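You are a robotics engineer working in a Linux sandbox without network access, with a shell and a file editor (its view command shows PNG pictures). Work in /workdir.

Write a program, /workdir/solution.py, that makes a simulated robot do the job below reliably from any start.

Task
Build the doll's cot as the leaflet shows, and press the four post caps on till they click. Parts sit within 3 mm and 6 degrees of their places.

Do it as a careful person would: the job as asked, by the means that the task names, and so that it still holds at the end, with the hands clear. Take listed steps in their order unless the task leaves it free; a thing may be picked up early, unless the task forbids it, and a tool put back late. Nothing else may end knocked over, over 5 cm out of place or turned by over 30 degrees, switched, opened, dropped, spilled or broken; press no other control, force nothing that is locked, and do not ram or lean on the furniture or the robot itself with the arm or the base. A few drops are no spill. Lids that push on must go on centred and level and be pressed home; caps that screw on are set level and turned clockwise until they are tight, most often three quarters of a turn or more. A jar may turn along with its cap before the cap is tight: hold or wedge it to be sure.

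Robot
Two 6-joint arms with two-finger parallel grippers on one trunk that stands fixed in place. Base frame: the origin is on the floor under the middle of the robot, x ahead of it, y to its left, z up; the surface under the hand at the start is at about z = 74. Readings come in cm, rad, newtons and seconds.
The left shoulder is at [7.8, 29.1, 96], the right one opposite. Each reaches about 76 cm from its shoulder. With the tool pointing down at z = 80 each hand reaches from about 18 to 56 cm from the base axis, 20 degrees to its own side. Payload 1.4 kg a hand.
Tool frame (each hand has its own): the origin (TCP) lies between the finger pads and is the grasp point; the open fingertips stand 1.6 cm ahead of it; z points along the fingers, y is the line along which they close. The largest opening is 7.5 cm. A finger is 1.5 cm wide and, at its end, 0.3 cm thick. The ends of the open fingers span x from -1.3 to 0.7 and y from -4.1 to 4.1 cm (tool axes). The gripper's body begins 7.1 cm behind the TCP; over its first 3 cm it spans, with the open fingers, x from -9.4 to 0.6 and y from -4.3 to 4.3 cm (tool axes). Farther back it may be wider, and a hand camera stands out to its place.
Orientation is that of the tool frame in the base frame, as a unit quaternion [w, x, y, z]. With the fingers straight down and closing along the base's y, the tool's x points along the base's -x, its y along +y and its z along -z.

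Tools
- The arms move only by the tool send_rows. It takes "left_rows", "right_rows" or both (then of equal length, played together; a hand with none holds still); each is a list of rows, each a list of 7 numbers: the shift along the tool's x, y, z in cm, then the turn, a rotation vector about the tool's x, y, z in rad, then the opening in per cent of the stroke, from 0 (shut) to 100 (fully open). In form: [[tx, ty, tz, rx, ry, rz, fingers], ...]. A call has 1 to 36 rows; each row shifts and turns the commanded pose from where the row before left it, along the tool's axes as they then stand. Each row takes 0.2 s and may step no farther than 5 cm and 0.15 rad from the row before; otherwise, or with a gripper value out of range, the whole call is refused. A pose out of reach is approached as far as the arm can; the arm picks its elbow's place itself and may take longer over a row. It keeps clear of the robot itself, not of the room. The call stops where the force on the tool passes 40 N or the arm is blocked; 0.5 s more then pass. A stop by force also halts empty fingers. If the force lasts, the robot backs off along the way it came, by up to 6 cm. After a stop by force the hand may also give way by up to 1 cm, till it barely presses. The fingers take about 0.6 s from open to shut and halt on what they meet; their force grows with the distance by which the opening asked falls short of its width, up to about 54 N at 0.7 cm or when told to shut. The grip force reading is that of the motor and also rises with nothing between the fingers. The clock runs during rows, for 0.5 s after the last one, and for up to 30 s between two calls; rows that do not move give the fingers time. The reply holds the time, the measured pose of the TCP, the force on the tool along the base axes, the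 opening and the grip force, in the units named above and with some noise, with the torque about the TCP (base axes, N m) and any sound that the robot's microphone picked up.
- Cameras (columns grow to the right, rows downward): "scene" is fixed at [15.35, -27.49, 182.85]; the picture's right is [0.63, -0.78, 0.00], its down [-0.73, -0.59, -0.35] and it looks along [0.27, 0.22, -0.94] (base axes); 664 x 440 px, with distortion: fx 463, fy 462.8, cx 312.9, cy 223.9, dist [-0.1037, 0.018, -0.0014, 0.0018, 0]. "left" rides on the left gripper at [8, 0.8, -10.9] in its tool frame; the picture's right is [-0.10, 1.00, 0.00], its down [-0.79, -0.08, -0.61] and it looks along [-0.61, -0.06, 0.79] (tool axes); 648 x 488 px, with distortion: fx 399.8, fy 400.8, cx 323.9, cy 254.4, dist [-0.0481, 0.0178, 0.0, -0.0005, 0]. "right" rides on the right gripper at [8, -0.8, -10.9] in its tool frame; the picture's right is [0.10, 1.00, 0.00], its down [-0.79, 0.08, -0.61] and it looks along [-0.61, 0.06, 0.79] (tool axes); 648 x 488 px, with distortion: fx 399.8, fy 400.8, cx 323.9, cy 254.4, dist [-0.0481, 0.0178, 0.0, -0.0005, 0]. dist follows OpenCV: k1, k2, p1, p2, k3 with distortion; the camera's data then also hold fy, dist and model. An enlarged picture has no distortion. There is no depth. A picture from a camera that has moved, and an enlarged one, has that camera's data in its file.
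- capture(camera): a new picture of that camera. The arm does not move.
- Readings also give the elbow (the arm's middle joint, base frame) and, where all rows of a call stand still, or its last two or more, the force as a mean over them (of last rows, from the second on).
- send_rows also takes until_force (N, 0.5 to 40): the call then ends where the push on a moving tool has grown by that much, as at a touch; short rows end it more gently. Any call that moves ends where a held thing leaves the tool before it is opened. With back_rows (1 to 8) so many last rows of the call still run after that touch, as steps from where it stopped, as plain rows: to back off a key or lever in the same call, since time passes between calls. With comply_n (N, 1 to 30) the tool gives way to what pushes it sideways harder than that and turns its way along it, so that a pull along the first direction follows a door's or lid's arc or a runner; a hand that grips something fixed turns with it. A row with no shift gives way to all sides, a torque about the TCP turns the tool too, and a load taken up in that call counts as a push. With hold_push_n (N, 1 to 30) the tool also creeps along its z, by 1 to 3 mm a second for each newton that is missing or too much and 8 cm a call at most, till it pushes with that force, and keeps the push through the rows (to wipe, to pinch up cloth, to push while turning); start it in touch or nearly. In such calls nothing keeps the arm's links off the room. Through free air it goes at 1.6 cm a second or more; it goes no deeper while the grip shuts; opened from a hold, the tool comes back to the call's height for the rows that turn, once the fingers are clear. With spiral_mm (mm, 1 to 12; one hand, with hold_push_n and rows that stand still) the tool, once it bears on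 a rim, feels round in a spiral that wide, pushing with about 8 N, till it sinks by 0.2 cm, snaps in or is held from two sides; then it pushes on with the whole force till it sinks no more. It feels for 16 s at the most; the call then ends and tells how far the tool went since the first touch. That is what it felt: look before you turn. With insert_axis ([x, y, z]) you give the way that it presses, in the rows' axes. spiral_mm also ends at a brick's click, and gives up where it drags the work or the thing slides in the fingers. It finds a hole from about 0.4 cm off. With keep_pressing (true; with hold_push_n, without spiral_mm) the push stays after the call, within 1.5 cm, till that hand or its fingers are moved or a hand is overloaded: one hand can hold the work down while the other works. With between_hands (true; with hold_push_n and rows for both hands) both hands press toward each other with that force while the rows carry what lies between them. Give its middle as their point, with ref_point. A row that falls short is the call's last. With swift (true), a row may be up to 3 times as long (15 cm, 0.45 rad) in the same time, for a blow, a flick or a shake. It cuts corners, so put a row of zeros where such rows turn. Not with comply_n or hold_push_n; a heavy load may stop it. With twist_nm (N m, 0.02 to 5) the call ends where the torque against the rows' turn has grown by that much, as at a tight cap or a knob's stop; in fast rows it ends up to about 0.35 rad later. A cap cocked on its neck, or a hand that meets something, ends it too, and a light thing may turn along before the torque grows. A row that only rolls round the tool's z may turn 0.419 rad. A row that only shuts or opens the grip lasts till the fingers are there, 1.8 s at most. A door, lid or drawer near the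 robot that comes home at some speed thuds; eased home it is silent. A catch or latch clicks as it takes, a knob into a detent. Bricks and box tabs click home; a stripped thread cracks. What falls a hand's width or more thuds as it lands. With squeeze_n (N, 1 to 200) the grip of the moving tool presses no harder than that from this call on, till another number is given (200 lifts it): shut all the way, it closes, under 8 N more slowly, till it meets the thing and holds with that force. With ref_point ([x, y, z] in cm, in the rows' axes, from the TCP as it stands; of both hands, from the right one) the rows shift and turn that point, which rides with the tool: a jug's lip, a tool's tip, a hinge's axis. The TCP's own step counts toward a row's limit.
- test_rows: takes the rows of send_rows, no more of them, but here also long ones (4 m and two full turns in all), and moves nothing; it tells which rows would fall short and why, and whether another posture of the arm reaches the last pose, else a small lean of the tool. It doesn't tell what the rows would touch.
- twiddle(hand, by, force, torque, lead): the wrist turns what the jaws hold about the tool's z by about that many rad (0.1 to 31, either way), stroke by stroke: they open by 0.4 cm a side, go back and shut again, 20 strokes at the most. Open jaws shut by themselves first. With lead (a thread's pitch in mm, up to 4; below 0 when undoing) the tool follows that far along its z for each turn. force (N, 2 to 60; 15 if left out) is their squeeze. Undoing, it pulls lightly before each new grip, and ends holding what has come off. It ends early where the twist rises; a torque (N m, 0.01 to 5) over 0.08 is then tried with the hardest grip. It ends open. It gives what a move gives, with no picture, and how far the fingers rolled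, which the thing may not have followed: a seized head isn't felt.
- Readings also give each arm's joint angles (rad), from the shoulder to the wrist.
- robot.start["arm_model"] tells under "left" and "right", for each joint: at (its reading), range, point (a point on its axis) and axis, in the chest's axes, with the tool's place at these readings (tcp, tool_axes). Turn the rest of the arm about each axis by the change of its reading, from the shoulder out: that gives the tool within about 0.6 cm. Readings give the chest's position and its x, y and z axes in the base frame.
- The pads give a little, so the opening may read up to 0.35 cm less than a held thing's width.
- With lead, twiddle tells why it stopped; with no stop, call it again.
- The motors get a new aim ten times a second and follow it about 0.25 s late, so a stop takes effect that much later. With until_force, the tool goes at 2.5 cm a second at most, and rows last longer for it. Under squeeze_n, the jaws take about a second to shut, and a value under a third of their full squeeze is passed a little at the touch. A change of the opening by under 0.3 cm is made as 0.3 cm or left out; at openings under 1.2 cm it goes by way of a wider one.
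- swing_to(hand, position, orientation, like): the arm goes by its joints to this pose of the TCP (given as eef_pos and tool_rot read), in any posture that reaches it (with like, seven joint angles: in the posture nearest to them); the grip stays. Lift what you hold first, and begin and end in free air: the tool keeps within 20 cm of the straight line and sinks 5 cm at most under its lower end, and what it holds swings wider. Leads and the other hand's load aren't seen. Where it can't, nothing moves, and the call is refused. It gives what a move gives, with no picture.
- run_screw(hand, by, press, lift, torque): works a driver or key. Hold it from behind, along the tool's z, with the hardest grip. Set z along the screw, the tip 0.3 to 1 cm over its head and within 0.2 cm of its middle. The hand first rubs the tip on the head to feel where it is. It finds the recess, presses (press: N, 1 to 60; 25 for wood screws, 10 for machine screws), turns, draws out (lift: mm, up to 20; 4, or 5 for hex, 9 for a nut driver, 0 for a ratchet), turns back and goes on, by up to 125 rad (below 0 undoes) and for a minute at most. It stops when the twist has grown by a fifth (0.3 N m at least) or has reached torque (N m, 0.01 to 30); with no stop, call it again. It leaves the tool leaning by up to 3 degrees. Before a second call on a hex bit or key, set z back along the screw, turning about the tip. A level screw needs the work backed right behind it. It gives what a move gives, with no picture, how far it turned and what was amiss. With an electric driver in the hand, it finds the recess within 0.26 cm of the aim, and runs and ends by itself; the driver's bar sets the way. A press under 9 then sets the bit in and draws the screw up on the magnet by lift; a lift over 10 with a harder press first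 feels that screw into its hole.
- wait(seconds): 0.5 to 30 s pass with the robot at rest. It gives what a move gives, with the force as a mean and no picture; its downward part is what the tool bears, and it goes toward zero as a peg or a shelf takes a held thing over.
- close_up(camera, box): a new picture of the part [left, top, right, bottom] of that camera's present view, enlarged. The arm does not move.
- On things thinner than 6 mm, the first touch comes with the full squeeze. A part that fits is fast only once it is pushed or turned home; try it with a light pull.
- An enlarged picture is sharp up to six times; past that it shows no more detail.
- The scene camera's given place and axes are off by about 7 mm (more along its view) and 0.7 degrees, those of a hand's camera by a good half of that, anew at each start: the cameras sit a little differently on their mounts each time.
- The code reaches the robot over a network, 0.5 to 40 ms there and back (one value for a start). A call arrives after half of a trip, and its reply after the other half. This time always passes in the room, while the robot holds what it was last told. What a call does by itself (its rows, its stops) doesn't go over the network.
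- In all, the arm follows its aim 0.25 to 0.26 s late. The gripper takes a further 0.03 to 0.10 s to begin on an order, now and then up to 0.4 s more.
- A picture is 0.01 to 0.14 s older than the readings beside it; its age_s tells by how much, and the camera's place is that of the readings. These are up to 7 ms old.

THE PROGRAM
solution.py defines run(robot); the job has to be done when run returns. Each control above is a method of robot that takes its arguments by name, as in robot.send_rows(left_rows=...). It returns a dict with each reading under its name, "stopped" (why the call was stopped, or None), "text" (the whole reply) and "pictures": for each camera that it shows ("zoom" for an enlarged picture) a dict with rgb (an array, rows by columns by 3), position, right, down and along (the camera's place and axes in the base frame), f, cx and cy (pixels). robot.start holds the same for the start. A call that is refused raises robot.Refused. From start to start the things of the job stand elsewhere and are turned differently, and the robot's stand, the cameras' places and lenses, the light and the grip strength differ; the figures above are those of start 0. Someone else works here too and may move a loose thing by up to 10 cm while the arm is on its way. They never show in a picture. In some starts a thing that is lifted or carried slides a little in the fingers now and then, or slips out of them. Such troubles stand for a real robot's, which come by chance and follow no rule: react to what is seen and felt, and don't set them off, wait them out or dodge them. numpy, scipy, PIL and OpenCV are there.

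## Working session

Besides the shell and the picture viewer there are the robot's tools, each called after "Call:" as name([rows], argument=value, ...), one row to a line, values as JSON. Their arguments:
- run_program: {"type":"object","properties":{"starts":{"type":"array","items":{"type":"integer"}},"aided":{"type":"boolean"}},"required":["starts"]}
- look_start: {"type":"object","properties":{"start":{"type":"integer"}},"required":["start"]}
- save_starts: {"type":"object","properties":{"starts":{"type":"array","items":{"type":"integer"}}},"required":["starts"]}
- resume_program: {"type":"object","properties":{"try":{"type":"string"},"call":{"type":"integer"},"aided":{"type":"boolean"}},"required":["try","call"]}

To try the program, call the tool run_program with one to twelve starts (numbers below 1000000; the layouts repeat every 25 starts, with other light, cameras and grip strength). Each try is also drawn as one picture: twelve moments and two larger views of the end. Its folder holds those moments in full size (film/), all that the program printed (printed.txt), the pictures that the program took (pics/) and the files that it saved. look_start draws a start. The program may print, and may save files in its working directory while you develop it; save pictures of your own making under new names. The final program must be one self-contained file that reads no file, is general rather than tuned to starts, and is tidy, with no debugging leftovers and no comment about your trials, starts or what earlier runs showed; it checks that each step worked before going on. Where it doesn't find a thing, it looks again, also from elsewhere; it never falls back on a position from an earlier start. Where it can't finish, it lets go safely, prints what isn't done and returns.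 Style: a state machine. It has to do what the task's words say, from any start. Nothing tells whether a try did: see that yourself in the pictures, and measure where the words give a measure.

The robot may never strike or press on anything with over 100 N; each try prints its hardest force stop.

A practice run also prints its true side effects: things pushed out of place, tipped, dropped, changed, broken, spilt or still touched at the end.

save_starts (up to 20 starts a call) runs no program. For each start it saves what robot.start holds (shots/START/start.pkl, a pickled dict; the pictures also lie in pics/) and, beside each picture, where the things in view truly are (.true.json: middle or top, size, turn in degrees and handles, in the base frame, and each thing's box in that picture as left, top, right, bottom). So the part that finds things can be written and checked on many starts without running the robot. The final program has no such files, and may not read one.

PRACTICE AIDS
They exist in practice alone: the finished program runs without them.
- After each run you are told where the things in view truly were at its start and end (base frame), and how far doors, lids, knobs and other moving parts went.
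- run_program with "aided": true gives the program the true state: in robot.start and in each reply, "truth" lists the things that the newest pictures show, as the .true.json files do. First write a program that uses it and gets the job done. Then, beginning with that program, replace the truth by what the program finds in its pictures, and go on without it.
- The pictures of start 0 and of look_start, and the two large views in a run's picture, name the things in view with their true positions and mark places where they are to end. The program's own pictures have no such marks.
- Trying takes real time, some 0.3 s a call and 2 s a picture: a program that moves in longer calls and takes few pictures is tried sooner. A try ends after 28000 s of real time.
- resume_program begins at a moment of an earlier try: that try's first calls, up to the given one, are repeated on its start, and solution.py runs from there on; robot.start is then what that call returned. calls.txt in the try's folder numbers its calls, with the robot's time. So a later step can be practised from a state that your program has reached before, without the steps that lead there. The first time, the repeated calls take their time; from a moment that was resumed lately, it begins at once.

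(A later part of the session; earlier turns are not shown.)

Call:
run_program(starts=[144,125,126,127,128,129,130,132,133,134,136,137], aided=true)

```text
start 144: the program ran to its end; ended at 1431 s after 985 calls; force stops 0; side effects: none; picture: runs/030_start144/film.png
truly, at the start (base frame, cm): cot frame middle [41.3, -18.4, 82.0], turned 0.0 degrees; bed slat middle [45.5, -34.3, 74.5], turned -52.0 degrees; bed slat middle [39.4, -65.0, 74.5], turned -22.0 degrees; bed slat middle [50.0, -46.9, 74.5], turned -79.0 degrees; headboard middle [51.4, 19.1, 80.2], turned -86.0 degrees; footboard middle [51.9, 11.5, 78.7], turned -86.0 degrees; cot spindle middle [33.5, 24.5, 80.6], turned 165.0 degrees; cot spindle middle [32.3, 20.2, 80.6], turned 165.0 degrees; cot spindle middle [31.2, 15.8, 80.6], turned 165.0 degrees; cot spindle middle [30.0, 11.5, 80.6], turned 165.0 degrees; cot spindle middle [38.3, 23.2, 80.6], turned 165.0 degrees; cot spindle middle [37.2, 18.9, 80.6], turned 165.0 degrees; cot spindle middle [36.0, 14.5, 80.6], turned 165.0 degrees; cot spindle middle [34.9, 10.2, 80.6], turned 165.0 degrees; top rail middle [31.5, -48.8, 74.7], turned -91.0 degrees; top rail middle [36.2, -43.4, 74.7], turned -87.0 degrees
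truly, at the end (base frame, cm): cot frame middle [40.0, -13.8, 82.0], turned 1.0 degrees; bed slat middle [40.0, -13.7, 78.3], turned 1.0 degrees; bed slat middle [33.2, -13.9, 78.3], turned -179.0 degrees; bed slat middle [46.8, -13.8, 78.3], turned 1.0 degrees; headboard middle [28.1, -13.9, 84.4], turned -179.0 degrees; footboard middle [52.0, -13.7, 82.9], turned 1.0 degrees; cot spindle middle [42.3, -7.3, 83.2], turned -134.0 degrees; cot spindle middle [37.8, -20.2, 83.2], turned -179.0 degrees; cot spindle middle [46.9, -7.3, 83.2], turned 91.0 degrees; cot spindle middle [42.4, -20.2, 83.2], turned 113.0 degrees; cot spindle middle [33.1, -7.5, 83.2], turned 91.0 degrees; cot spindle middle [37.7, -7.4, 83.2], turned -157.0 degrees; cot spindle middle [33.2, -20.3, 83.2], turned 113.0 degrees; cot spindle middle [47.0, -20.1, 83.2], turned 90.0 degrees; top rail middle [40.0, -7.4, 88.2], turned 1.0 degrees; top rail middle [40.1, -20.2, 88.2], turned 1.0 degrees
The cot is built.
filled 19 [985] [201] 109

start 125: the program ran to its end; ended at 1877 s after 1416 calls; force stops 0; side effects: none; picture: runs/030_start125/film.png
truly, at the start (base frame, cm): cot frame middle [44.6, -11.2, 82.0], turned -93.0 degrees; bed slat middle [55.6, -32.3, 74.5], turned -122.0 degrees; bed slat middle [30.4, -31.4, 74.5], turned -132.0 degrees; bed slat middle [70.0, -45.5, 74.5], turned -161.0 degrees; headboard middle [57.3, 23.2, 80.2], turned -55.0 degrees; footboard middle [61.7, 17.0, 78.7], turned -55.0 degrees; cot spindle middle [33.5, 26.5, 80.6], turned 166.0 degrees; cot spindle middle [32.4, 22.2, 80.6], turned 166.0 degrees; cot spindle middle [31.3, 17.8, 80.6], turned 166.0 degrees; cot spindle middle [30.2, 13.4, 80.6], turned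 166.0 degrees; cot spindle middle [38.3, 25.3, 80.6], turned 166.0 degrees; cot spindle middle [37.2, 20.9, 80.6], turned 166.0 degrees; cot spindle middle [36.2, 16.6, 80.6], turned 166.0 degrees; cot spindle middle [35.1, 12.2, 80.6], turned 166.0 degrees; top rail middle [38.2, -39.8, 74.7], turned -90.0 degrees; top rail middle [43.4, -44.5, 74.7], turned -96.0 degrees
truly, at the end (base frame, cm): cot frame middle [38.0, -8.3, 82.0], turned -105.0 degrees; bed slat middle [39.8, -1.8, 78.3], turned -106.0 degrees; bed slat middle [38.0, -8.3, 78.3], turned -105.0 degrees; bed slat middle [36.2, -14.8, 78.3], turned -105.0 degrees; headboard middle [34.8, -19.8, 84.4], turned -106.0 degrees; footboard middle [41.1, 3.2, 82.9], turned -106.0 degrees; cot spindle middle [46.0, -3.3, 83.2], turned 74.0 degrees; cot spindle middle [32.4, -4.4, 83.2], turned 98.0 degrees; cot spindle middle [43.5, -12.2, 83.2], turned 101.0 degrees; cot spindle middle [44.7, -7.8, 83.2], turned 96.0 degrees; cot spindle middle [31.2, -8.8, 83.2], turned 31.0 degrees; cot spindle middle [33.6, 0.1, 83.2], turned 142.0 degrees; cot spindle middle [30.0, -13.3, 83.2], turned 52.0 degrees; cot spindle middle [42.3, -16.7, 83.2], turned 165.0 degrees; top rail middle [31.8, -6.6, 88.2], turned 75.0 degrees; top rail middle [44.1, -10.0, 88.2], turned 75.0 degrees
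The cot is built.
filled 19 [1416] [331] 145

start 126: the program ran to its end; ended at 1936 s after 1413 calls; force stops 0; side effects: none; picture: runs/030_start126/film.png
truly, at the start (base frame, cm): cot frame middle [49.3, -9.7, 82.0], turned 94.0 degrees; bed slat middle [59.4, -27.3, 74.5], turned 87.0 degrees; bed slat middle [54.2, -37.0, 74.5], turned 171.0 degrees; bed slat middle [48.1, -66.5, 74.5], turned -163.0 degrees; headboard middle [55.1, 16.4, 80.2], turned -105.0 degrees; footboard middle [53.1, 9.1, 78.7], turned -105.0 degrees; cot spindle middle [34.2, 26.7, 80.6], turned -176.0 degrees; cot spindle middle [34.6, 22.2, 80.6], turned -176.0 degrees; cot spindle middle [34.9, 17.8, 80.6], turned -176.0 degrees; cot spindle middle [35.2, 13.3, 80.6], turned -176.0 degrees; cot spindle middle [39.2, 27.1, 80.6], turned -176.0 degrees; cot spindle middle [39.5, 22.6, 80.6], turned -176.0 degrees; cot spindle middle [39.9, 18.1, 80.6], turned -176.0 degrees; cot spindle middle [40.2, 13.6, 80.6], turned -176.0 degrees; top rail middle [34.8, -43.2, 74.7], turned 105.0 degrees; top rail middle [47.4, -44.4, 74.7], turned -94.0 degrees
truly, at the end (base frame, cm): cot frame middle [40.5, -6.0, 82.0], turned 75.0 degrees; bed slat middle [40.4, -6.0, 78.3], turned 75.0 degrees; bed slat middle [42.4, 0.6, 78.3], turned -106.0 degrees; bed slat middle [38.8, -12.5, 78.3], turned -105.0 degrees; headboard middle [37.4, -17.4, 84.4], turned -105.0 degrees; footboard middle [43.6, 5.5, 82.9], turned -105.0 degrees; cot spindle middle [34.9, -2.1, 83.2], turned 120.0 degrees; cot spindle middle [36.2, 2.4, 83.2], turned 164.0 degrees; cot spindle middle [46.0, -9.9, 83.2], turned -105.0 degrees; cot spindle middle [44.8, -14.3, 83.2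], turned -127.0 degrees; cot spindle middle [48.5, -1.0, 83.2], turned -106.0 degrees; cot spindle middle [47.3, -5.5, 83.2], turned -105.0 degrees; top rail middle [46.7, -7.7, 88.2], turned -105.0 degrees; top rail middle [34.4, -4.3, 88.2], turned 75.0 degrees; post cap middle [37.5, 7.2, 90.1], turned 170.0 degrees; post cap middle [49.8, 3.8, 90.1], turned 137.0 degrees
Setback: the top rail does not go in.
The cot is built.
filled 19 [1413] [282] 138

start 127: the program ran to its end; ended at 1703 s after 1202 calls; force stops 0; side effects: none; picture: runs/030_start127/film.png
truly, at the start (base frame, cm): cot frame middle [52.9, -7.0, 82.0], turned -97.0 degrees; bed slat middle [54.6, -55.9, 74.5], turned 116.0 degrees; bed slat middle [56.2, -40.1, 74.5], turned -92.0 degrees; bed slat middle [62.3, -33.3, 74.5], turned 101.0 degrees; headboard middle [60.0, 26.1, 80.2], turned -92.0 degrees; footboard middle [59.8, 18.5, 78.7], turned -92.0 degrees; cot spindle middle [39.9, 26.7, 80.6], turned -168.0 degrees; cot spindle middle [40.9, 22.3, 80.6], turned -168.0 degrees; cot spindle middle [41.8, 17.9, 80.6], turned -168.0 degrees; cot spindle middle [42.8, 13.5, 80.6], turned -168.0 degrees; cot spindle middle [44.8, 27.8, 80.6], turned -168.0 degrees; cot spindle middle [45.8, 23.4, 80.6], turned -168.0 degrees; cot spindle middle [46.7, 19.0, 80.6], turned -168.0 degrees; cot spindle middle [47.7, 14.6, 80.6], turned -168.0 degrees; top rail middle [39.0, -34.3, 74.7], turned -97.0 degrees; top rail middle [73.2, -45.8, 74.7], turned 177.0 degrees
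truly, at the end (base frame, cm): cot frame middle [42.9, -6.9, 82.0], turned -88.0 degrees; bed slat middle [42.8, -7.0, 78.3], turned 92.0 degrees; bed slat middle [42.7, -0.1, 78.3], turned -88.0 degrees; bed slat middle [43.0, -13.7, 78.3], turned 92.0 degrees; headboard middle [43.3, -18.8, 84.4], turned -88.0 degrees; footboard middle [42.4, 5.0, 82.9], turned -88.0 degrees; cot spindle middle [49.4, -9.0, 83.2], turned -110.0 degrees; cot spindle middle [36.4, -4.8, 83.2], turned 137.0 degrees; cot spindle middle [36.2, -0.2, 83.2], turned -178.0 degrees; cot spindle middle [49.5, -13.6, 83.2], turned 114.0 degrees; cot spindle middle [36.7, -14.0, 83.2], turned 137.0 degrees; cot spindle middle [49.0, 0.2, 83.2], turned -88.0 degrees; cot spindle middle [49.2, -4.4, 83.2], turned -178.0 degrees; cot spindle middle [36.6, -9.4, 83.2], turned 140.0 degrees; top rail middle [36.5, -7.2, 88.2], turned -88.0 degrees; top rail middle [49.2, -6.6, 88.2], turned -88.0 degrees
Setback: the slat is out of sight.
The cot is built.
filled 19 [1202] [245] 145

start 128: the program ran to its end; ended at 1810 s after 1328 calls; force stops 1, the hardest at 40 N; side effects: none; picture: runs/030_start128/film.png
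truly, at the start (base frame, cm): cot frame middle [60.9, -23.1, 82.0], turned 104.0 degrees; bed slat middle [35.0, -43.6, 74.5], turned -167.0 degrees; bed slat middle [60.0, -68.0, 74.5], turned -100.0 degrees; bed slat middle [63.4, -49.9, 74.5], turned 84.0 degrees; headboard middle [57.6, 9.1, 80.2], turned -125.0 degrees; footboard middle [53.3, 2.9, 78.7], turned -125.0 degrees; cot spindle middle [34.9, 5.1, 80.6], turned -169.0 degrees; cot spindle middle [35.7, 0.6, 80.6], turned -169.0 degrees; cot spindle middle [36.6, -3.8, 80.6], turned -169.0 degrees; cot spindle middle [37.4, -8.2, 80.6], turned -169.0 degrees; cot spindle middle [39.8, 6.0, 80.6], turned -169.0 degrees; cot spindle middle [40.6, 1.6, 80.6], turned -169.0 degrees; cot spindle middle [41.5, -2.9, 80.6], turned -169.0 degrees; cot spindle middle [42.3, -7.3, 80.6], turned -169.0 degrees; top rail middle [41.5, -55.0, 74.7], turned -90.0 degrees; top rail middle [49.4, -57.6, 74.7], turned -86.0 degrees
truly, at the end (base frame, cm): cot frame middle [51.7, -25.9, 82.0], turned 61.0 degrees; bed slat middle [48.3, -31.8, 78.3], turned -119.0 degrees; bed slat middle [55.0, -20.0, 78.3], turned -119.0 degrees; bed slat middle [51.6, -25.8, 78.3], turned 61.0 degrees; headboard middle [57.4, -15.5, 84.4], turned -119.0 degrees; footboard middle [45.8, -36.3, 82.9], turned 61.0 degrees; cot spindle middle [58.3, -27.0, 83.2], turned 108.0 degrees; cot spindle middle [44.9, -24.8, 83.2], turned 106.0 degrees; cot spindle middle [53.9, -35.0, 83.2], turned 61.0 degrees; cot spindle middle [42.7, -28.8, 83.2], turned 129.0 degrees; cot spindle middle [56.1, -31.0, 83.2], turned 128.0 degrees; cot spindle middle [60.6, -23.0, 83.2], turned 83.0 degrees; cot spindle middle [49.4, -16.7, 83.2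], turned 100.0 degrees; cot spindle middle [47.2, -20.8, 83.2], turned 128.0 degrees; top rail middle [46.1, -22.8, 88.2], turned 61.0 degrees; top rail middle [57.2, -29.0, 88.2], turned 61.0 degrees
Setback: the frame is out of sight.
Setback: the hand is held up at the post cap.
Setback: the right arm stopped in row 2 (right hand): the force on the tool passed its limit at 40 N (the readings are from after the stop); the commanded pose is now the measured one.
The cot is built.
filled 19 [1328] [265] 142

start 129: the program ran to its end; ended at 1431 s after 978 calls; force stops 0; side effects: none; picture: runs/030_start129/film.png
truly, at the start (base frame, cm): cot frame middle [42.9, -4.9, 82.0], turned -94.0 degrees; bed slat middle [58.6, 1.7, 74.5], turned -50.0 degrees; bed slat middle [65.8, -32.9, 74.5], turned -82.0 degrees; bed slat middle [44.9, -46.4, 74.5], turned 7.0 degrees; headboard middle [56.8, 24.6, 80.2], turned -81.0 degrees; footboard middle [58.0, 17.0, 78.7], turned -81.0 degrees; cot spindle middle [38.7, 31.8, 80.6], turned 176.0 degrees; cot spindle middle [38.4, 27.4, 80.6], turned 176.0 degrees; cot spindle middle [38.1, 22.9, 80.6], turned 176.0 degrees; cot spindle middle [37.8, 18.4, 80.6], turned 176.0 degrees; cot spindle middle [43.7, 31.5, 80.6], turned 176.0 degrees; cot spindle middle [43.4, 27.0, 80.6], turned 176.0 degrees; cot spindle middle [43.1, 22.5, 80.6], turned 176.0 degrees; cot spindle middle [42.7, 18.0, 80.6], turned 176.0 degrees; top rail middle [35.1, -51.2, 74.7], turned 106.0 degrees; top rail middle [27.7, -22.8, 74.7], turned -95.0 degrees
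truly, at the end (base frame, cm): cot frame middle [42.8, -4.9, 82.0], turned -94.0 degrees; bed slat middle [42.2, -11.7, 78.3], turned -94.0 degrees; bed slat middle [42.7, -4.9, 78.3], turned -94.0 degrees; bed slat middle [43.2, 1.9, 78.3], turned 86.0 degrees; headboard middle [43.6, 7.0, 84.4], turned -94.0 degrees; footboard middle [42.0, -16.7, 82.9], turned -94.0 degrees; cot spindle middle [49.4, -3.0, 83.2], turned -116.0 degrees; cot spindle middle [49.0, -7.6, 83.2], turned -117.0 degrees; cot spindle middle [36.6, -2.1, 83.2], turned 154.0 degrees; cot spindle middle [48.7, -12.2, 83.2], turned 109.0 degrees; cot spindle middle [36.2, -6.7, 83.2], turned 109.0 degrees; cot spindle middle [36.9, 2.5, 83.2], turned -161.0 degrees; cot spindle middle [49.7, 1.6, 83.2], turned 176.0 degrees; cot spindle middle [35.9, -11.3, 83.2], turned 109.0 degrees; top rail middle [49.2, -5.3, 88.2], turned -94.0 degrees; top rail middle [36.4, -4.4, 88.2], turned -94.0 degrees
The cot is built.
filled 19 [978] [197] 122

start 130: the program ran to its end; ended at 1664 s after 1225 calls; force stops 0; side effects: none; picture: runs/030_start130/film.png
truly, at the start (base frame, cm): cot frame middle [37.0, -24.7, 82.0], turned -102.0 degrees; bed slat middle [47.3, -46.3, 74.5], turned 63.0 degrees; bed slat middle [58.4, -42.3, 74.5], turned -162.0 degrees; bed slat middle [63.5, -59.7, 74.5], turned 18.0 degrees; headboard middle [50.1, 6.1, 80.2], turned -86.0 degrees; footboard middle [50.7, -1.5, 78.7], turned -86.0 degrees; cot spindle middle [34.6, 16.6, 80.6], turned 180.0 degrees; cot spindle middle [34.6, 12.1, 80.6], turned 180.0 degrees; cot spindle middle [34.6, 7.6, 80.6], turned 180.0 degrees; cot spindle middle [34.6, 3.1, 80.6], turned 180.0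 degrees; cot spindle middle [39.6, 16.6, 80.6], turned 180.0 degrees; cot spindle middle [39.6, 12.1, 80.6], turned 180.0 degrees; cot spindle middle [39.6, 7.6, 80.6], turned 180.0 degrees; cot spindle middle [39.6, 3.1, 80.6], turned 180.0 degrees; top rail middle [29.7, -56.5, 74.7], turned -96.0 degrees; top rail middle [41.0, -65.4, 74.7], turned 71.0 degrees
truly, at the end (base frame, cm): cot frame middle [37.0, -24.7, 82.0], turned -102.0 degrees; bed slat middle [37.1, -24.7, 78.3], turned 78.0 degrees; bed slat middle [38.3, -18.0, 78.3], turned -102.0 degrees; bed slat middle [35.7, -31.3, 78.3], turned 79.0 degrees; headboard middle [34.7, -36.3, 84.4], turned -102.0 degrees; footboard middle [39.5, -13.0, 82.9], turned -102.0 degrees; cot spindle middle [42.9, -28.3, 83.2], turned 103.0 degrees; cot spindle middle [44.7, -19.2, 83.2], turned 78.0 degrees; cot spindle middle [29.4, -30.2, 83.2], turned 11.0 degrees; cot spindle middle [31.2, -21.2, 83.2], turned 78.0 degrees; cot spindle middle [32.2, -16.6, 83.2], turned 146.0 degrees; cot spindle middle [43.8, -23.7, 83.2], turned 101.0 degrees; cot spindle middle [41.9, -32.8, 83.2], turned 78.0 degrees; cot spindle middle [30.3, -25.7, 83.2], turned 10.0 degrees; top rail middle [43.3, -26.0, 88.2], turned 78.0 degrees; top rail middle [30.8, -23.4, 88.2], turned -102.0 degrees
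Setback: the right arm stopped in row 6 (right hand): the held thing left the tool; the commanded pose is now the measured one.
Setback: the right arm stopped in row 7 (right hand): the held thing left the tool; the commanded pose is now the measured one.
The cot is built.
filled 19 [1225] [277] 94

start 132: the program ran to its end; ended at 1546 s after 1067 calls; force stops 0; side effects: none; picture: runs/030_start132/film.png
truly, at the start (base frame, cm): cot frame middle [38.5, -9.7, 82.0], turned -94.0 degrees; bed slat middle [58.4, -7.5, 74.5], turned 168.0 degrees; bed slat middle [56.9, -35.8, 74.5], turned 170.0 degrees; bed slat middle [53.0, -50.9, 74.5], turned -176.0 degrees; headboard middle [53.5, 18.1, 80.2], turned -99.0 degrees; footboard middle [52.3, 10.6, 78.7], turned -99.0 degrees; cot spindle middle [31.6, 33.2, 80.6], turned 168.0 degrees; cot spindle middle [30.7, 28.8, 80.6], turned 168.0 degrees; cot spindle middle [29.8, 24.4, 80.6], turned 168.0 degrees; cot spindle middle [28.8, 20.0, 80.6], turned 168.0 degrees; cot spindle middle [36.5, 32.2, 80.6], turned 168.0 degrees; cot spindle middle [35.6, 27.8, 80.6], turned 168.0 degrees; cot spindle middle [34.6, 23.4, 80.6], turned 168.0 degrees; cot spindle middle [33.7, 19.0, 80.6], turned 168.0 degrees; top rail middle [35.7, -44.7, 74.7], turned 81.0 degrees; top rail middle [24.7, -30.7, 74.7], turned 85.0 degrees
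truly, at the end (base frame, cm): cot frame middle [38.0, -3.6, 82.0], turned -179.0 degrees; bed slat middle [44.8, -3.6, 78.3], turned -179.0 degrees; bed slat middle [38.0, -3.5, 78.3], turned 1.0 degrees; bed slat middle [31.3, -3.6, 78.3], turned 1.0 degrees; headboard middle [50.0, -3.4, 84.4], turned -180.0 degrees; footboard middle [26.2, -3.8, 82.9], turned -180.0 degrees; cot spindle middle [44.9, 2.8, 83.2], turned -44.0 degrees; cot spindle middle [40.2, 2.8, 83.2], turned 69.0 degrees; cot spindle middle [40.4, -10.0, 83.2], turned 135.0 degrees; cot spindle middle [45.0, -9.9, 83.2], turned 113.0 degrees; cot spindle middle [31.2, -10.1, 83.2], turned 69.0 degrees; cot spindle middle [35.8, -10.1, 83.2], turned 24.0 degrees; cot spindle middle [35.6, 2.8, 83.2], turned 23.0 degrees; cot spindle middle [31.0, 2.7, 83.2], turned 115.0 degrees; top rail middle [38.1, -10.0, 88.2], turned -179.0 degrees; top rail middle [38.0, 2.8, 88.2], turned -179.0 degrees
The cot is built.
filled 19 [1067] [214] 114

start 133: the program ran to its end; ended at 1482 s after 1012 calls; force stops 0; side effects: none; picture: runs/030_start133/film.png
truly, at the start (base frame, cm): cot frame middle [42.8, -10.8, 82.0], turned 82.0 degrees; bed slat middle [29.3, -12.5, 74.5], turned 176.0 degrees; bed slat middle [43.7, -43.4, 74.5], turned 116.0 degrees; bed slat middle [42.9, -33.8, 74.5], turned 115.0 degrees; headboard middle [46.1, 21.1, 80.2], turned -103.0 degrees; footboard middle [44.3, 13.7, 78.7], turned -103.0 degrees; cot spindle middle [28.4, 22.7, 80.6], turned -174.0 degrees; cot spindle middle [28.8, 18.2, 80.6], turned -174.0 degrees; cot spindle middle [29.3, 13.8, 80.6], turned -174.0 degrees; cot spindle middle [29.8, 9.3, 80.6], turned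 -174.0 degrees; cot spindle middle [33.3, 23.2, 80.6], turned -174.0 degrees; cot spindle middle [33.8, 18.8, 80.6], turned -174.0 degrees; cot spindle middle [34.3, 14.3, 80.6], turned -174.0 degrees; cot spindle middle [34.7, 9.8, 80.6], turned -174.0 degrees; top rail middle [21.9, -47.6, 74.7], turned 68.0 degrees; top rail middle [46.4, -60.0, 74.7], turned 13.0 degrees
truly, at the end (base frame, cm): cot frame middle [42.7, -10.8, 82.0], turned 82.0 degrees; bed slat middle [43.6, -4.1, 78.3], turned 82.0 degrees; bed slat middle [42.6, -10.8, 78.3], turned 82.0 degrees; bed slat middle [41.8, -17.5, 78.3], turned 82.0 degrees; headboard middle [41.1, -22.5, 84.4], turned 82.0 degrees; footboard middle [44.3, 1.0, 82.9], turned -98.0 degrees; cot spindle middle [36.1, -12.2, 83.2], turned -165.0 degrees; cot spindle middle [48.7, -14.0, 83.2], turned 104.0 degrees; cot spindle middle [50.0, -4.8, 83.2], turned 104.0 degrees; cot spindle middle [35.4, -16.8, 83.2], turned 128.0 degrees; cot spindle middle [37.3, -3.1, 83.2], turned -8.0 degrees; cot spindle middle [36.7, -7.6, 83.2], turned 128.0 degrees; cot spindle middle [49.4, -9.4, 83.2], turned 126.0 degrees; cot spindle middle [48.1, -18.5, 83.2], turned 149.0 degrees; top rail middle [36.4, -10.0, 88.2], turned -98.0 degrees; top rail middle [49.1, -11.6, 88.2], turned 82.0 degrees
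Setback: the hand is held up over the post cap.
The cot is built.
filled 19 [1012] [209] 125

start 134: the program ran to its end; ended at 1545 s after 1131 calls; force stops 0; side effects: none; picture: runs/030_start134/film.png
truly, at the start (base frame, cm): cot frame middle [43.0, -3.6, 82.0], turned -82.0 degrees; bed slat middle [48.6, -28.9, 74.5], turned 90.0 degrees; bed slat middle [54.5, -39.5, 74.5], turned -18.0 degrees; bed slat middle [62.5, -51.2, 74.5], turned -90.0 degrees; headboard middle [62.3, 26.9, 80.2], turned -124.0 degrees; footboard middle [58.1, 20.5, 78.7], turned -124.0 degrees; cot spindle middle [31.0, 36.2, 80.6], turned -161.0 degrees; cot spindle middle [32.4, 31.9, 80.6], turned -161.0 degrees; cot spindle middle [33.9, 27.7, 80.6], turned -161.0 degrees; cot spindle middle [35.3, 23.4, 80.6], turned -161.0 degrees; cot spindle middle [35.7, 37.8, 80.6], turned -161.0 degrees; cot spindle middle [37.2, 33.5, 80.6], turned -161.0 degrees; cot spindle middle [38.6, 29.3, 80.6], turned -161.0 degrees; cot spindle middle [40.1, 25.0, 80.6], turned -161.0 degrees; top rail middle [38.0, -34.5, 74.7], turned -90.0 degrees; top rail middle [28.8, -22.7, 74.7], turned -92.0 degrees
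truly, at the end (base frame, cm): cot frame middle [40.9, 6.8, 82.0], turned -75.0 degrees; bed slat middle [39.2, 13.4, 78.3], turned 105.0 degrees; bed slat middle [42.6, 0.2, 78.3], turned -75.0 degrees; bed slat middle [40.9, 6.8, 78.3], turned -75.0 degrees; headboard middle [43.9, -4.7, 84.4], turned -75.0 degrees; footboard middle [37.9, 18.3, 82.9], turned -75.0 degrees; cot spindle middle [34.1, 7.4, 83.2], turned -142.0 degrees; cot spindle middle [47.7, 6.2, 83.2], turned -97.0 degrees; cot spindle middle [33.0, 11.9, 83.2], turned -143.0 degrees; cot spindle middle [45.3, 15.1, 83.2], turned -75.0 degrees; cot spindle middle [46.5, 10.7, 83.2], turned 173.0 degrees; cot spindle middle [48.9, 1.8, 83.2], turned -143.0 degrees; cot spindle middle [35.3, 3.0, 83.2], turned 127.0 degrees; cot spindle middle [36.5, -1.5, 83.2], turned 173.0 degrees; top rail middle [34.7, 5.2, 88.2], turned 105.0 degrees; top rail middle [47.1, 8.5, 88.2], turned -75.0 degrees
The cot is built.
filled 19 [1131] [233] 121

start 136: the program ran to its end; ended at 1520 s after 1040 calls; force stops 0; side effects: none; picture: runs/030_start136/film.png
truly, at the start (base frame, cm): cot frame middle [48.1, -11.5, 82.0], turned -166.0 degrees; bed slat middle [60.0, -29.0, 74.5], turned -33.0 degrees; bed slat middle [62.7, -44.9, 74.5], turned -62.0 degrees; bed slat middle [52.3, -61.8, 74.5], turned 37.0 degrees; headboard middle [58.0, 18.1, 80.2], turned -92.0 degrees; footboard middle [57.7, 10.5, 78.7], turned -92.0 degrees; cot spindle middle [35.8, 24.0, 80.6], turned -169.0 degrees; cot spindle middle [36.7, 19.6, 80.6], turned -169.0 degrees; cot spindle middle [37.6, 15.2, 80.6], turned -169.0 degrees; cot spindle middle [38.5, 10.8, 80.6], turned -169.0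 degrees; cot spindle middle [40.7, 25.0, 80.6], turned -169.0 degrees; cot spindle middle [41.6, 20.6, 80.6], turned -169.0 degrees; cot spindle middle [42.5, 16.2, 80.6], turned -169.0 degrees; cot spindle middle [43.4, 11.8, 80.6], turned -169.0 degrees; top rail middle [36.5, -47.7, 74.7], turned -97.0 degrees; top rail middle [43.7, -47.6, 74.7], turned -84.0 degrees
truly, at the end (base frame, cm): cot frame middle [42.7, -10.9, 82.0], turned -120.0 degrees; bed slat middle [39.4, -16.8, 78.3], turned -121.0 degrees; bed slat middle [42.8, -11.0, 78.3], turned -121.0 degrees; bed slat middle [46.3, -5.1, 78.3], turned 59.0 degrees; headboard middle [36.8, -21.2, 84.4], turned -120.0 degrees; footboard middle [48.8, -0.7, 82.9], turned -121.0 degrees; cot spindle middle [36.1, -9.7, 83.2], turned 104.0 degrees; cot spindle middle [51.8, -8.2, 83.2], turned -143.0 degrees; cot spindle middle [47.1, -16.1, 83.2], turned 83.0 degrees; cot spindle middle [49.4, -12.2, 83.2], turned 105.0 degrees; cot spindle middle [33.7, -13.6, 83.2], turned -165.0 degrees; cot spindle middle [38.4, -5.7, 83.2], turned 172.0 degrees; cot spindle middle [40.7, -1.8, 83.2], turned 82.0 degrees; cot spindle middle [44.8, -20.1, 83.2], turned 105.0 degrees; top rail middle [37.2, -7.7, 88.2], turned 60.0 degrees; top rail middle [48.3, -14.2, 88.2], turned 60.0 degrees
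Setback: the hand is held up at the spindle.
Setback: the hand is held up over the post cap.
The cot is built.
filled 19 [1040] [215] 128

start 137: the program ran to its end; ended at 1768 s after 1270 calls; force stops 0; side effects: none; picture: runs/030_start137/film.png
truly, at the start (base frame, cm): cot frame middle [53.4, -4.0, 82.0], turned 90.0 degrees; bed slat middle [63.2, -25.8, 74.5], turned -86.0 degrees; bed slat middle [65.6, -34.4, 74.5], turned -112.0 degrees; bed slat middle [64.2, -46.7, 74.5], turned 21.0 degrees; headboard middle [57.4, 24.3, 80.2], turned -97.0 degrees; footboard middle [56.5, 16.8, 78.7], turned -97.0 degrees; cot spindle middle [40.5, 37.5, 80.6], turned -179.0 degrees; cot spindle middle [40.6, 33.0, 80.6], turned -179.0 degrees; cot spindle middle [40.7, 28.5, 80.6], turned -179.0 degrees; cot spindle middle [40.8, 24.0, 80.6], turned -179.0 degrees; cot spindle middle [45.5, 37.6, 80.6], turned -179.0 degrees; cot spindle middle [45.6, 33.1, 80.6], turned -179.0 degrees; cot spindle middle [45.7, 28.6, 80.6], turned -179.0 degrees; cot spindle middle [45.8, 24.1, 80.6], turned -179.0 degrees; top rail middle [38.4, -37.6, 74.7], turned 71.0 degrees; top rail middle [52.0, -41.8, 74.7], turned 97.0 degrees
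truly, at the end (base frame, cm): cot frame middle [44.8, -0.9, 82.0], turned 74.0 degrees; bed slat middle [43.0, -7.5, 78.3], turned -105.0 degrees; bed slat middle [46.5, 5.6, 78.3], turned -106.0 degrees; bed slat middle [44.7, -0.9, 78.3], turned 74.0 degrees; headboard middle [47.9, 10.6, 84.4], turned -106.0 degrees; footboard middle [41.5, -12.4, 82.9], turned -106.0 degrees; cot spindle middle [51.5, -0.4, 83.2], turned -128.0 degrees; cot spindle middle [39.2, 3.1, 83.2], turned 97.0 degrees; cot spindle middle [50.3, -4.8, 83.2], turned 119.0 degrees; cot spindle middle [52.8, 4.0, 83.2], turned -128.0 degrees; cot spindle middle [38.0, -1.4, 83.2], turned 97.0 degrees; cot spindle middle [40.4, 7.5, 83.2], turned 164.0 degrees; cot spindle middle [49.1, -9.3, 83.2], turned 164.0 degrees; cot spindle middle [36.7, -5.8, 83.2], turned 164.0 degrees; top rail middle [38.6, 0.8, 88.2], turned 74.0 degrees; top rail middle [50.9, -2.6, 88.2], turned -106.0 degrees
Setback: the hand is held up at the post cap.
The cot is built.
filled 19 [1270] [251] 149
```

```bash
cd /workdir; for s in 125 126 127 128 130 133 136 137; do python3 tools/brief.py runs/030_start$s | awk '/^#/ || /!/ || gsub(/ P/," P")>2 || /SEARCH/' | cut -c1-480; done
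```

```text
# runs/030_start125
263 l otboard p0.70 c1.7.... P-0.10/0.43 C0.05/0.59. P-0.30/0.18 C-0.24/0.27. P-0.07/0.49 C0.02/0.61... P-0.09/0.49 C0.06/0.63.. P-0.13/0.36 C0.01/0.55. P-0.21/0.32 C-0.02/0.54.. P-0.49/-0.00 S-1.47/-1.39 C-1.23/-1.34 H-0.21 ok n73 s0.85 z0.02 T(-0.0,0.0,0.0,0)
467 l adboard p1.05 c3.3.... P-0.26/0.32 C-0.11/0.46. P-0.15/0.35 C-0.07/0.46. P-0.20/0.24 C-0.21/0.22.. P-0.20/0.30 C0.04/0.49... P-0.96/-0.51 S-1.49/-1.41 C-1.25/-1.17 H-0.28 ok n40 s0.92 z-0.05 T(0.0,-0.1,-0.0,0)
909 l spindle p0.00 c1.7... P0.14... P0.18... P0.09.. P0.13... P0.13... P0.20... P-0.88 H0.32 H0.18 H0.09 ok n0 s0.0 z0.00 T(-0.1,-0.0,-0.1,0) ok n118 s0.97 z-0.05 T(-0.1,-0.0,-0.1,0)
# runs/030_start126
449 l spindle p0.60 c2.6. P-0.31. P-0.38.. P-1.33 H-0.15 ok n115 s0.99 z0.01 T(0.1,-0.1,-0.1,0)
775 l spindle p0.45 c2.0... P-0.15.. P-0.15... P-0.12.. P-1.11 H0.03 ok n83 s0.94 z0.05 T(0.0,-0.0,-0.1,0)
886 r op rail p0.45 c2.2. P-0.19.. P-0.14... P-0.31... P-0.17... P-0.22... P-0.16... P-0.16. P-0.19... P-0.20. P-0.15 !1109 the top rail does not go in!.. P0.03. P-0.10. P-1.46 H0.04 ok n258 s0.98 z0.04 T(-0.0,-0.0,0.0,0)
1171 r op rail p0.60 c2.7.. P-0.23... P-0.19. P-1.82 H-0.21 ok n117 s0.96 z-0.02 T(0.0,0.0,0.0,0)
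# runs/030_start127
150 r slat p0.84 c2.2. P-0.28/0.89 C-0.22/0.91.. P-1.04/0.41 S-0.56/-0.55 C-0.68/-0.08.. P-0.95/0.49 S-0.79/-0.70 heldnone53 heldnone55 heldnone54 !226 the slat is out of sight!... P-0.94/0.51 S-0.74/-0.76 heldnone62 heldnone64 C-0.72/-0.73 H-0.01 ok n45 s0.93 z-0.03 T(0.1,-0.1,0.0,0)
823 r op rail p0.15 c2.2 desc(0.7,0.1,0.1). P-0.06... P-0.77... P-0.00... P-2.08 H0.08 ok n307 s0.97 z0.03 T(0.1,-0.0,0.0,0)
939 r ost cap p0.68 c4.1.. P-0.26. P-0.30. P-0.29. P-0.30.. P-0.28. P-0.23. P-1.22 H-0.12 H-0.23 snap H-0.37
# runs/030_start128
284 l adboard p1.25 c5.4... P-0.24/0.41 C-0.13/0.55. P-0.26/0.31 C-0.10/0.51.. P-0.23/0.39 C-0.06/0.61.. P-0.72/-0.24 S-1.80/-1.79 C-1.64/-1.57 H-0.27 ok n75 s0.97 z0.06 T(0.0,-0.1,-0.0,0)
407 l otboard p0.90 c10.7 HAND422 p0.70 !442 the frame is out of sight! p0.65...... P-0.55/-0.04 S-1.29/-1.06 C-1.24/-0.97 H-0.05 ok n65 s0.78 z0.08 T(0.1,-0.1,0.0,0)
708 r spindle p0.30 c1.9.. P-0.44. P-0.40... P-1.40 H-0.19 ok n118 s1.0 z0.09 T(-0.0,-0.1,-0.1,0)
786 r spindle p0.15 c1.7.. P-0.14. P-0.13... P-0.08... P-0.10... P-1.13 H0.06 ok n114 s0.97 z0.09 T(0.0,-0.0,-0.1,0)
1096 r ost cap p0.75 c5.3 !1111 the hand is held up at the post cap!
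1228 r ost cap p0.60 c3.9 desc(0.7,0.2,0.4) !1243 the right arm stopped in row 2 (right hand): the force on the !
# runs/030_start130
177 r slat p0.55 c4.9.. P-0.92/0.56 S-0.78/-0.43 heldnone52 heldnone54 C-1.20/0.69... P-0.21/1.06 C-0.15/1.09. P-1.01/0.57 S-0.86/-0.77 C-0.81/-0.73 H-0.01 ok n102 s0.98 z0.01 T(-0.1,0.0,0.0,0)
340 r adboard p0.55 c2.5...... P-0.28/0.20 C-0.40/0.03... P-0.20/0.31 C-0.39/0.06... P-0.09/0.39 C0.02/0.46... P-0.30/0.29 C-0.37/0.15. P-0.34/0.21 C-0.55/-0.07. P-0.57/-0.09 S-1.12/-1.10 C-1.15/-1.12 H-0.15 ok n68 s0.91 z0.00 T(-0.1,0.2,-0.0,0)
877 r op rail p0.45 c2.4 !893 the right arm stopped in row 6 (right hand): the held thing le! !894  rail [ 41.087 -66.163  86.649]! SEARCH896
912 r op rail p0.45 c2.5 !927 the right arm stopped in row 7 (right hand): the held thing le! !928  rail [ 28.957 -56.428  89.187]! SEARCH930
# runs/030_start133
49 r ost cap p0.30 c10.1 desc(-1.0,-0.7,-0.2) !56 the hand is held up over the post cap!
# runs/030_start136
459 r spindle p0.60 c2.7 !475 the hand is held up at the spindle!
848 r ost cap p0.68 c5.8 desc(-0.4,0.0,-2.6) !858 the hand is held up over the post cap!
# runs/030_start137
72 r ost cap p0.75 c2.8 !86 the hand is held up at the post cap!
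850 r op rail p0.60 c2.8.. P-0.15... P-0.16.. P-0.74... P-0.16... P-1.58 H-0.12 ok n177 s0.99 z-0.01 T(0.0,0.0,0.0,0)
1035 l ost cap p0.75 c6.3.. P-0.36.. P-0.35. P-0.32.. P-0.32. P-0.50 H0.13 H-0.27 snap H-0.49
```

View /workdir/runs/030_start128/film.png

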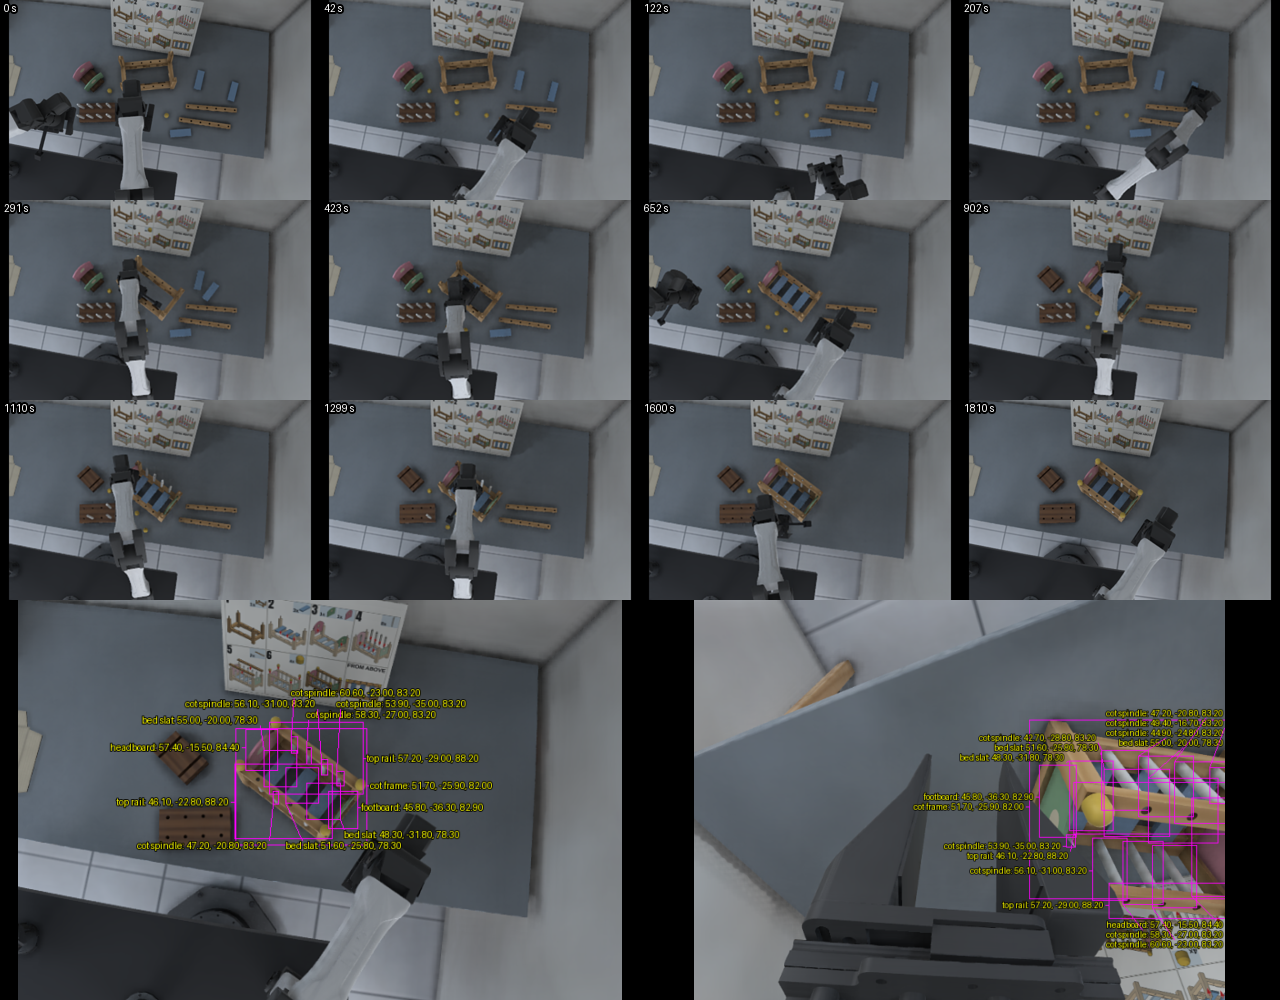

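```bash
cd /workdir && p(){ awk -F'[][ ]' -v a=$2 -v b=$3 '$2>=a && $2<=b' runs/030_start$1/log.txt | grep -v "frame in" | cut -c1-170; echo; }; p 128 1096 1111; p 128 1228 1262; p 136 848 858; p 136 459 475; p 137 72 86; p 133 49 56; sed -n '1233,1246p' runs/030_start128/calls.txt | cut -c1-200
```

```text
[1096 p229 132s] placed 169 0.96 [-0.002 -0.01   0.017  0.004  0.003 -0.001] (array([ 0., -0.,  0.]), 0) 0.82 other 163 162 [-0.044 -0.086 -0.504  0.003  0.008 -0.001]
[1096 p229 132s] == go_on
[1096 p229 132s] == choose
[1096 p229 132s] == approach right post cap [ 42. -21.] to [11.9 -6.4 14.9] pitch 0.75 at [-0.5  0.3  1.8] cost 5.3
[1100 p230 133s]   loose post cap 230 n=68 1.00 1.00 1.00 x=0.5
[1102 p231 133s]   loose post cap 231 n=71 1.00 1.00 1.00 x=0.2
[1102 p231 133s] change [ 0.01   0.336 -0.095  0.     0.     0.01 ]
[1102 p231 133s] == grip
[1105 p231 133s] descent [ 0.431  0.193  0.256  0.005 -0.022  0.014]
[1111 p231 133s] grasp miss [ 0.399  0.201  0.081  0.097 -0.085 -0.02 ]
[1111 p231 133s] TROUBLE the hand is held up at the post cap
[1111 p231 133s] == recover

[1228 p250 138s] == go_on
[1228 p250 138s] == choose
[1228 p250 138s] == approach right post cap [50. -5.] to [-11.9  -6.4  14.9] pitch 0.60 at [-0.4 -0.1  1.9] cost 3.9
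[1231 p251 138s]   loose post cap 251 n=68 1.00 1.00 1.00 x=0.5
[1233 p252 138s]   loose post cap 252 n=68 0.97 0.97 0.90 x=0.1
[1233 p252 138s] change [0.458 0.162 0.045 0.    0.    0.003]
[1233 p252 138s] == grip
[1237 p252 138s] descent [ 0.684  0.212  0.402  0.062 -0.085 -0.029]
[1242 p252 138s] STOPPED stopped in row 2 (right hand): the force on the tool passed its limit at 40 N (the readings are from after the stop); the commanded pose is now t
[1243 p252 138s] TROUBLE the right arm stopped in row 2 (right hand): the force on the tool passed its limit at 40 N (the readings are from after the stop); the commanded
[1243 p252 138s] == recover
[1247 p252 138s] == choose
[1247 p252 139s] == approach right post cap [ 34. -17.] to [-11.9  -6.4  14.9] pitch 0.60 at [0.3 0.3 1.9] cost 4.3
[1251 p253 139s]   loose post cap 253 n=55 1.00 1.00 1.00 x=0.2
[1253 p254 139s]   loose post cap 254 n=68 1.00 1.00 1.00 x=0.1
[1253 p254 139s] change [-0.24  -0.244 -0.053 -0.    -0.    -0.008]
[1253 p254 139s] == grip
[1256 p254 139s] descent [ 0.058  0.022 -0.02  -0.002 -0.017 -0.002]
[1257 p254 139s] grasp miss [ 0.017  0.031  0.06  -0.007 -0.027 -0.001]
[1259 p254 139s] opening 2.18 2.3
[1260 p254 139s] == carry right post cap [ 34. -18.] to [-11.9  -6.4  14.9] pitch 0.60 at [0.3 0.3 1.9] cost 4.3

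[848 p184 115s] placed 130 0.91 [ 0.005 -0.004  0.016  0.003  0.003  0.001] (array([-0.11, -0.01,  0.  ]), 0) 0.75 other 165 118 [-0.01  -0.025  0.05   0.006  0.01   0.00
[848 p184 115s] == go_on
[848 p184 115s] == choose
[848 p184 116s] == approach right post cap [38.  5.] to [11.9 -6.4 14.9] pitch 0.68 at [-0.4  0.3  1.9] cost 5.8
[852 p185 117s]   loose post cap 185 n=68 1.00 1.00 1.00 x=0.2
[854 p186 117s]   loose post cap 186 n=73 1.00 1.00 1.00 x=0.3
[854 p186 117s] change [ 0.339 -0.105 -0.04  -0.     0.     0.017]
[854 p186 117s] == grip
[858 p186 117s] descent [-0.357  0.048 -2.605  0.179  0.245 -0.037]
[858 p186 117s] TROUBLE the hand is held up over the post cap
[858 p186 117s] == recover

[459 p113 87s] placed 116 1.0 [-0.004  0.006  0.038  0.003  0.002  0.   ] (array([ 0.08,  0.05, -0.05]), 0) 1.0 other 115 116 [-0.038  0.008  0.056  0.003  0.009 -0.   ]
[459 p113 87s] == go_on
[459 p113 87s] == choose
[459 p113 88s] == approach right spindle [42. 12.] to [-2.3 -6.4  3.8] pitch 0.60 at [0.  0.  8.1] cost 2.7
[463 p114 89s]   loose spindle stand 114 n=879 0.86 0.82 0.68 x=0.2
[465 p115 89s]   loose spindle stand 115 n=581 0.89 0.72 0.75 x=0.3
[465 p115 89s] change [ 0.16  -0.348  0.001 -0.002  0.    -0.01 ]
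[465 p115 89s] == grip
[469 p115 89s] descent [-0.019 -0.29  -0.053 -0.012 -0.003  0.004]
[475 p115 89s] grasp miss [-0.352 -0.231 -0.237 -0.045  0.034  0.039]
[475 p115 89s] TROUBLE the hand is held up at the spindle
[475 p115 89s] == recover

[72 p23 58s]   loose post cap 23 n=60 1.00 1.00 1.00 x=0.1
[72 p23 58s] set down [-0.118 -0.063  0.05  -0.     0.     0.005]
[72 p23 58s] == choose
[72 p23 58s] == approach right post cap [ 45. -20.] to [ 49. -23.  74.] pitch 0.75 at [-0.3 -0.5  1.8] cost 2.8
[75 p24 59s]   loose post cap 24 n=68 1.00 1.00 1.00 x=0.1
[77 p25 59s]   loose post cap 25 n=71 0.99 0.99 0.95 x=0.3
[77 p25 59s] change [ 0.096  0.314 -0.084 -0.     0.    -0.006]
[77 p25 59s] == grip
[80 p25 59s] descent [-0.155 -0.14  -0.309 -0.051  0.015 -0.02 ]
[86 p25 59s] grasp miss [-0.267 -0.314 -0.426 -0.092  0.093 -0.07 ]
[86 p25 59s] TROUBLE the hand is held up at the post cap
[86 p25 59s] == recover

[49 p19 32s] == choose
[49 p19 61s] == approach right post cap [ 19. -29.] to [ 22. -23.  74.] pitch 0.30 at [0.2 0.2 2. ] cost 10.1
[52 p20 61s]   loose post cap 20 n=48 1.00 1.00 1.00 x=0.2
[54 p21 62s]   loose post cap 21 n=60 0.92 0.92 0.66 x=0.2
[54 p21 62s] change [-0.207  0.135  0.064 -0.    -0.    -0.009]
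[54 p21 62s] == grip
[56 p21 62s] descent [-0.995 -0.658 -0.174 -0.116  0.29  -0.037]
[56 p21 62s] TROUBLE the hand is held up over the post cap
[56 p21 62s] == recover

1233 1677.0 s capture
1234 1678.4 s send_rows
1235 1679.3 s send_rows
1236 1680.2 s send_rows
1237 1681.9 s send_rows
1238 1682.8 s send_rows
1239 1683.7 s send_rows
1240 1684.7 s send_rows
1241 1685.6 s send_rows
1242 1686.9 s send_rows
1243 1687.6 s swing_to
1244 1688.7 s send_rows
1245 1689.8 s send_rows
1246 1691.3 s send_rows
```

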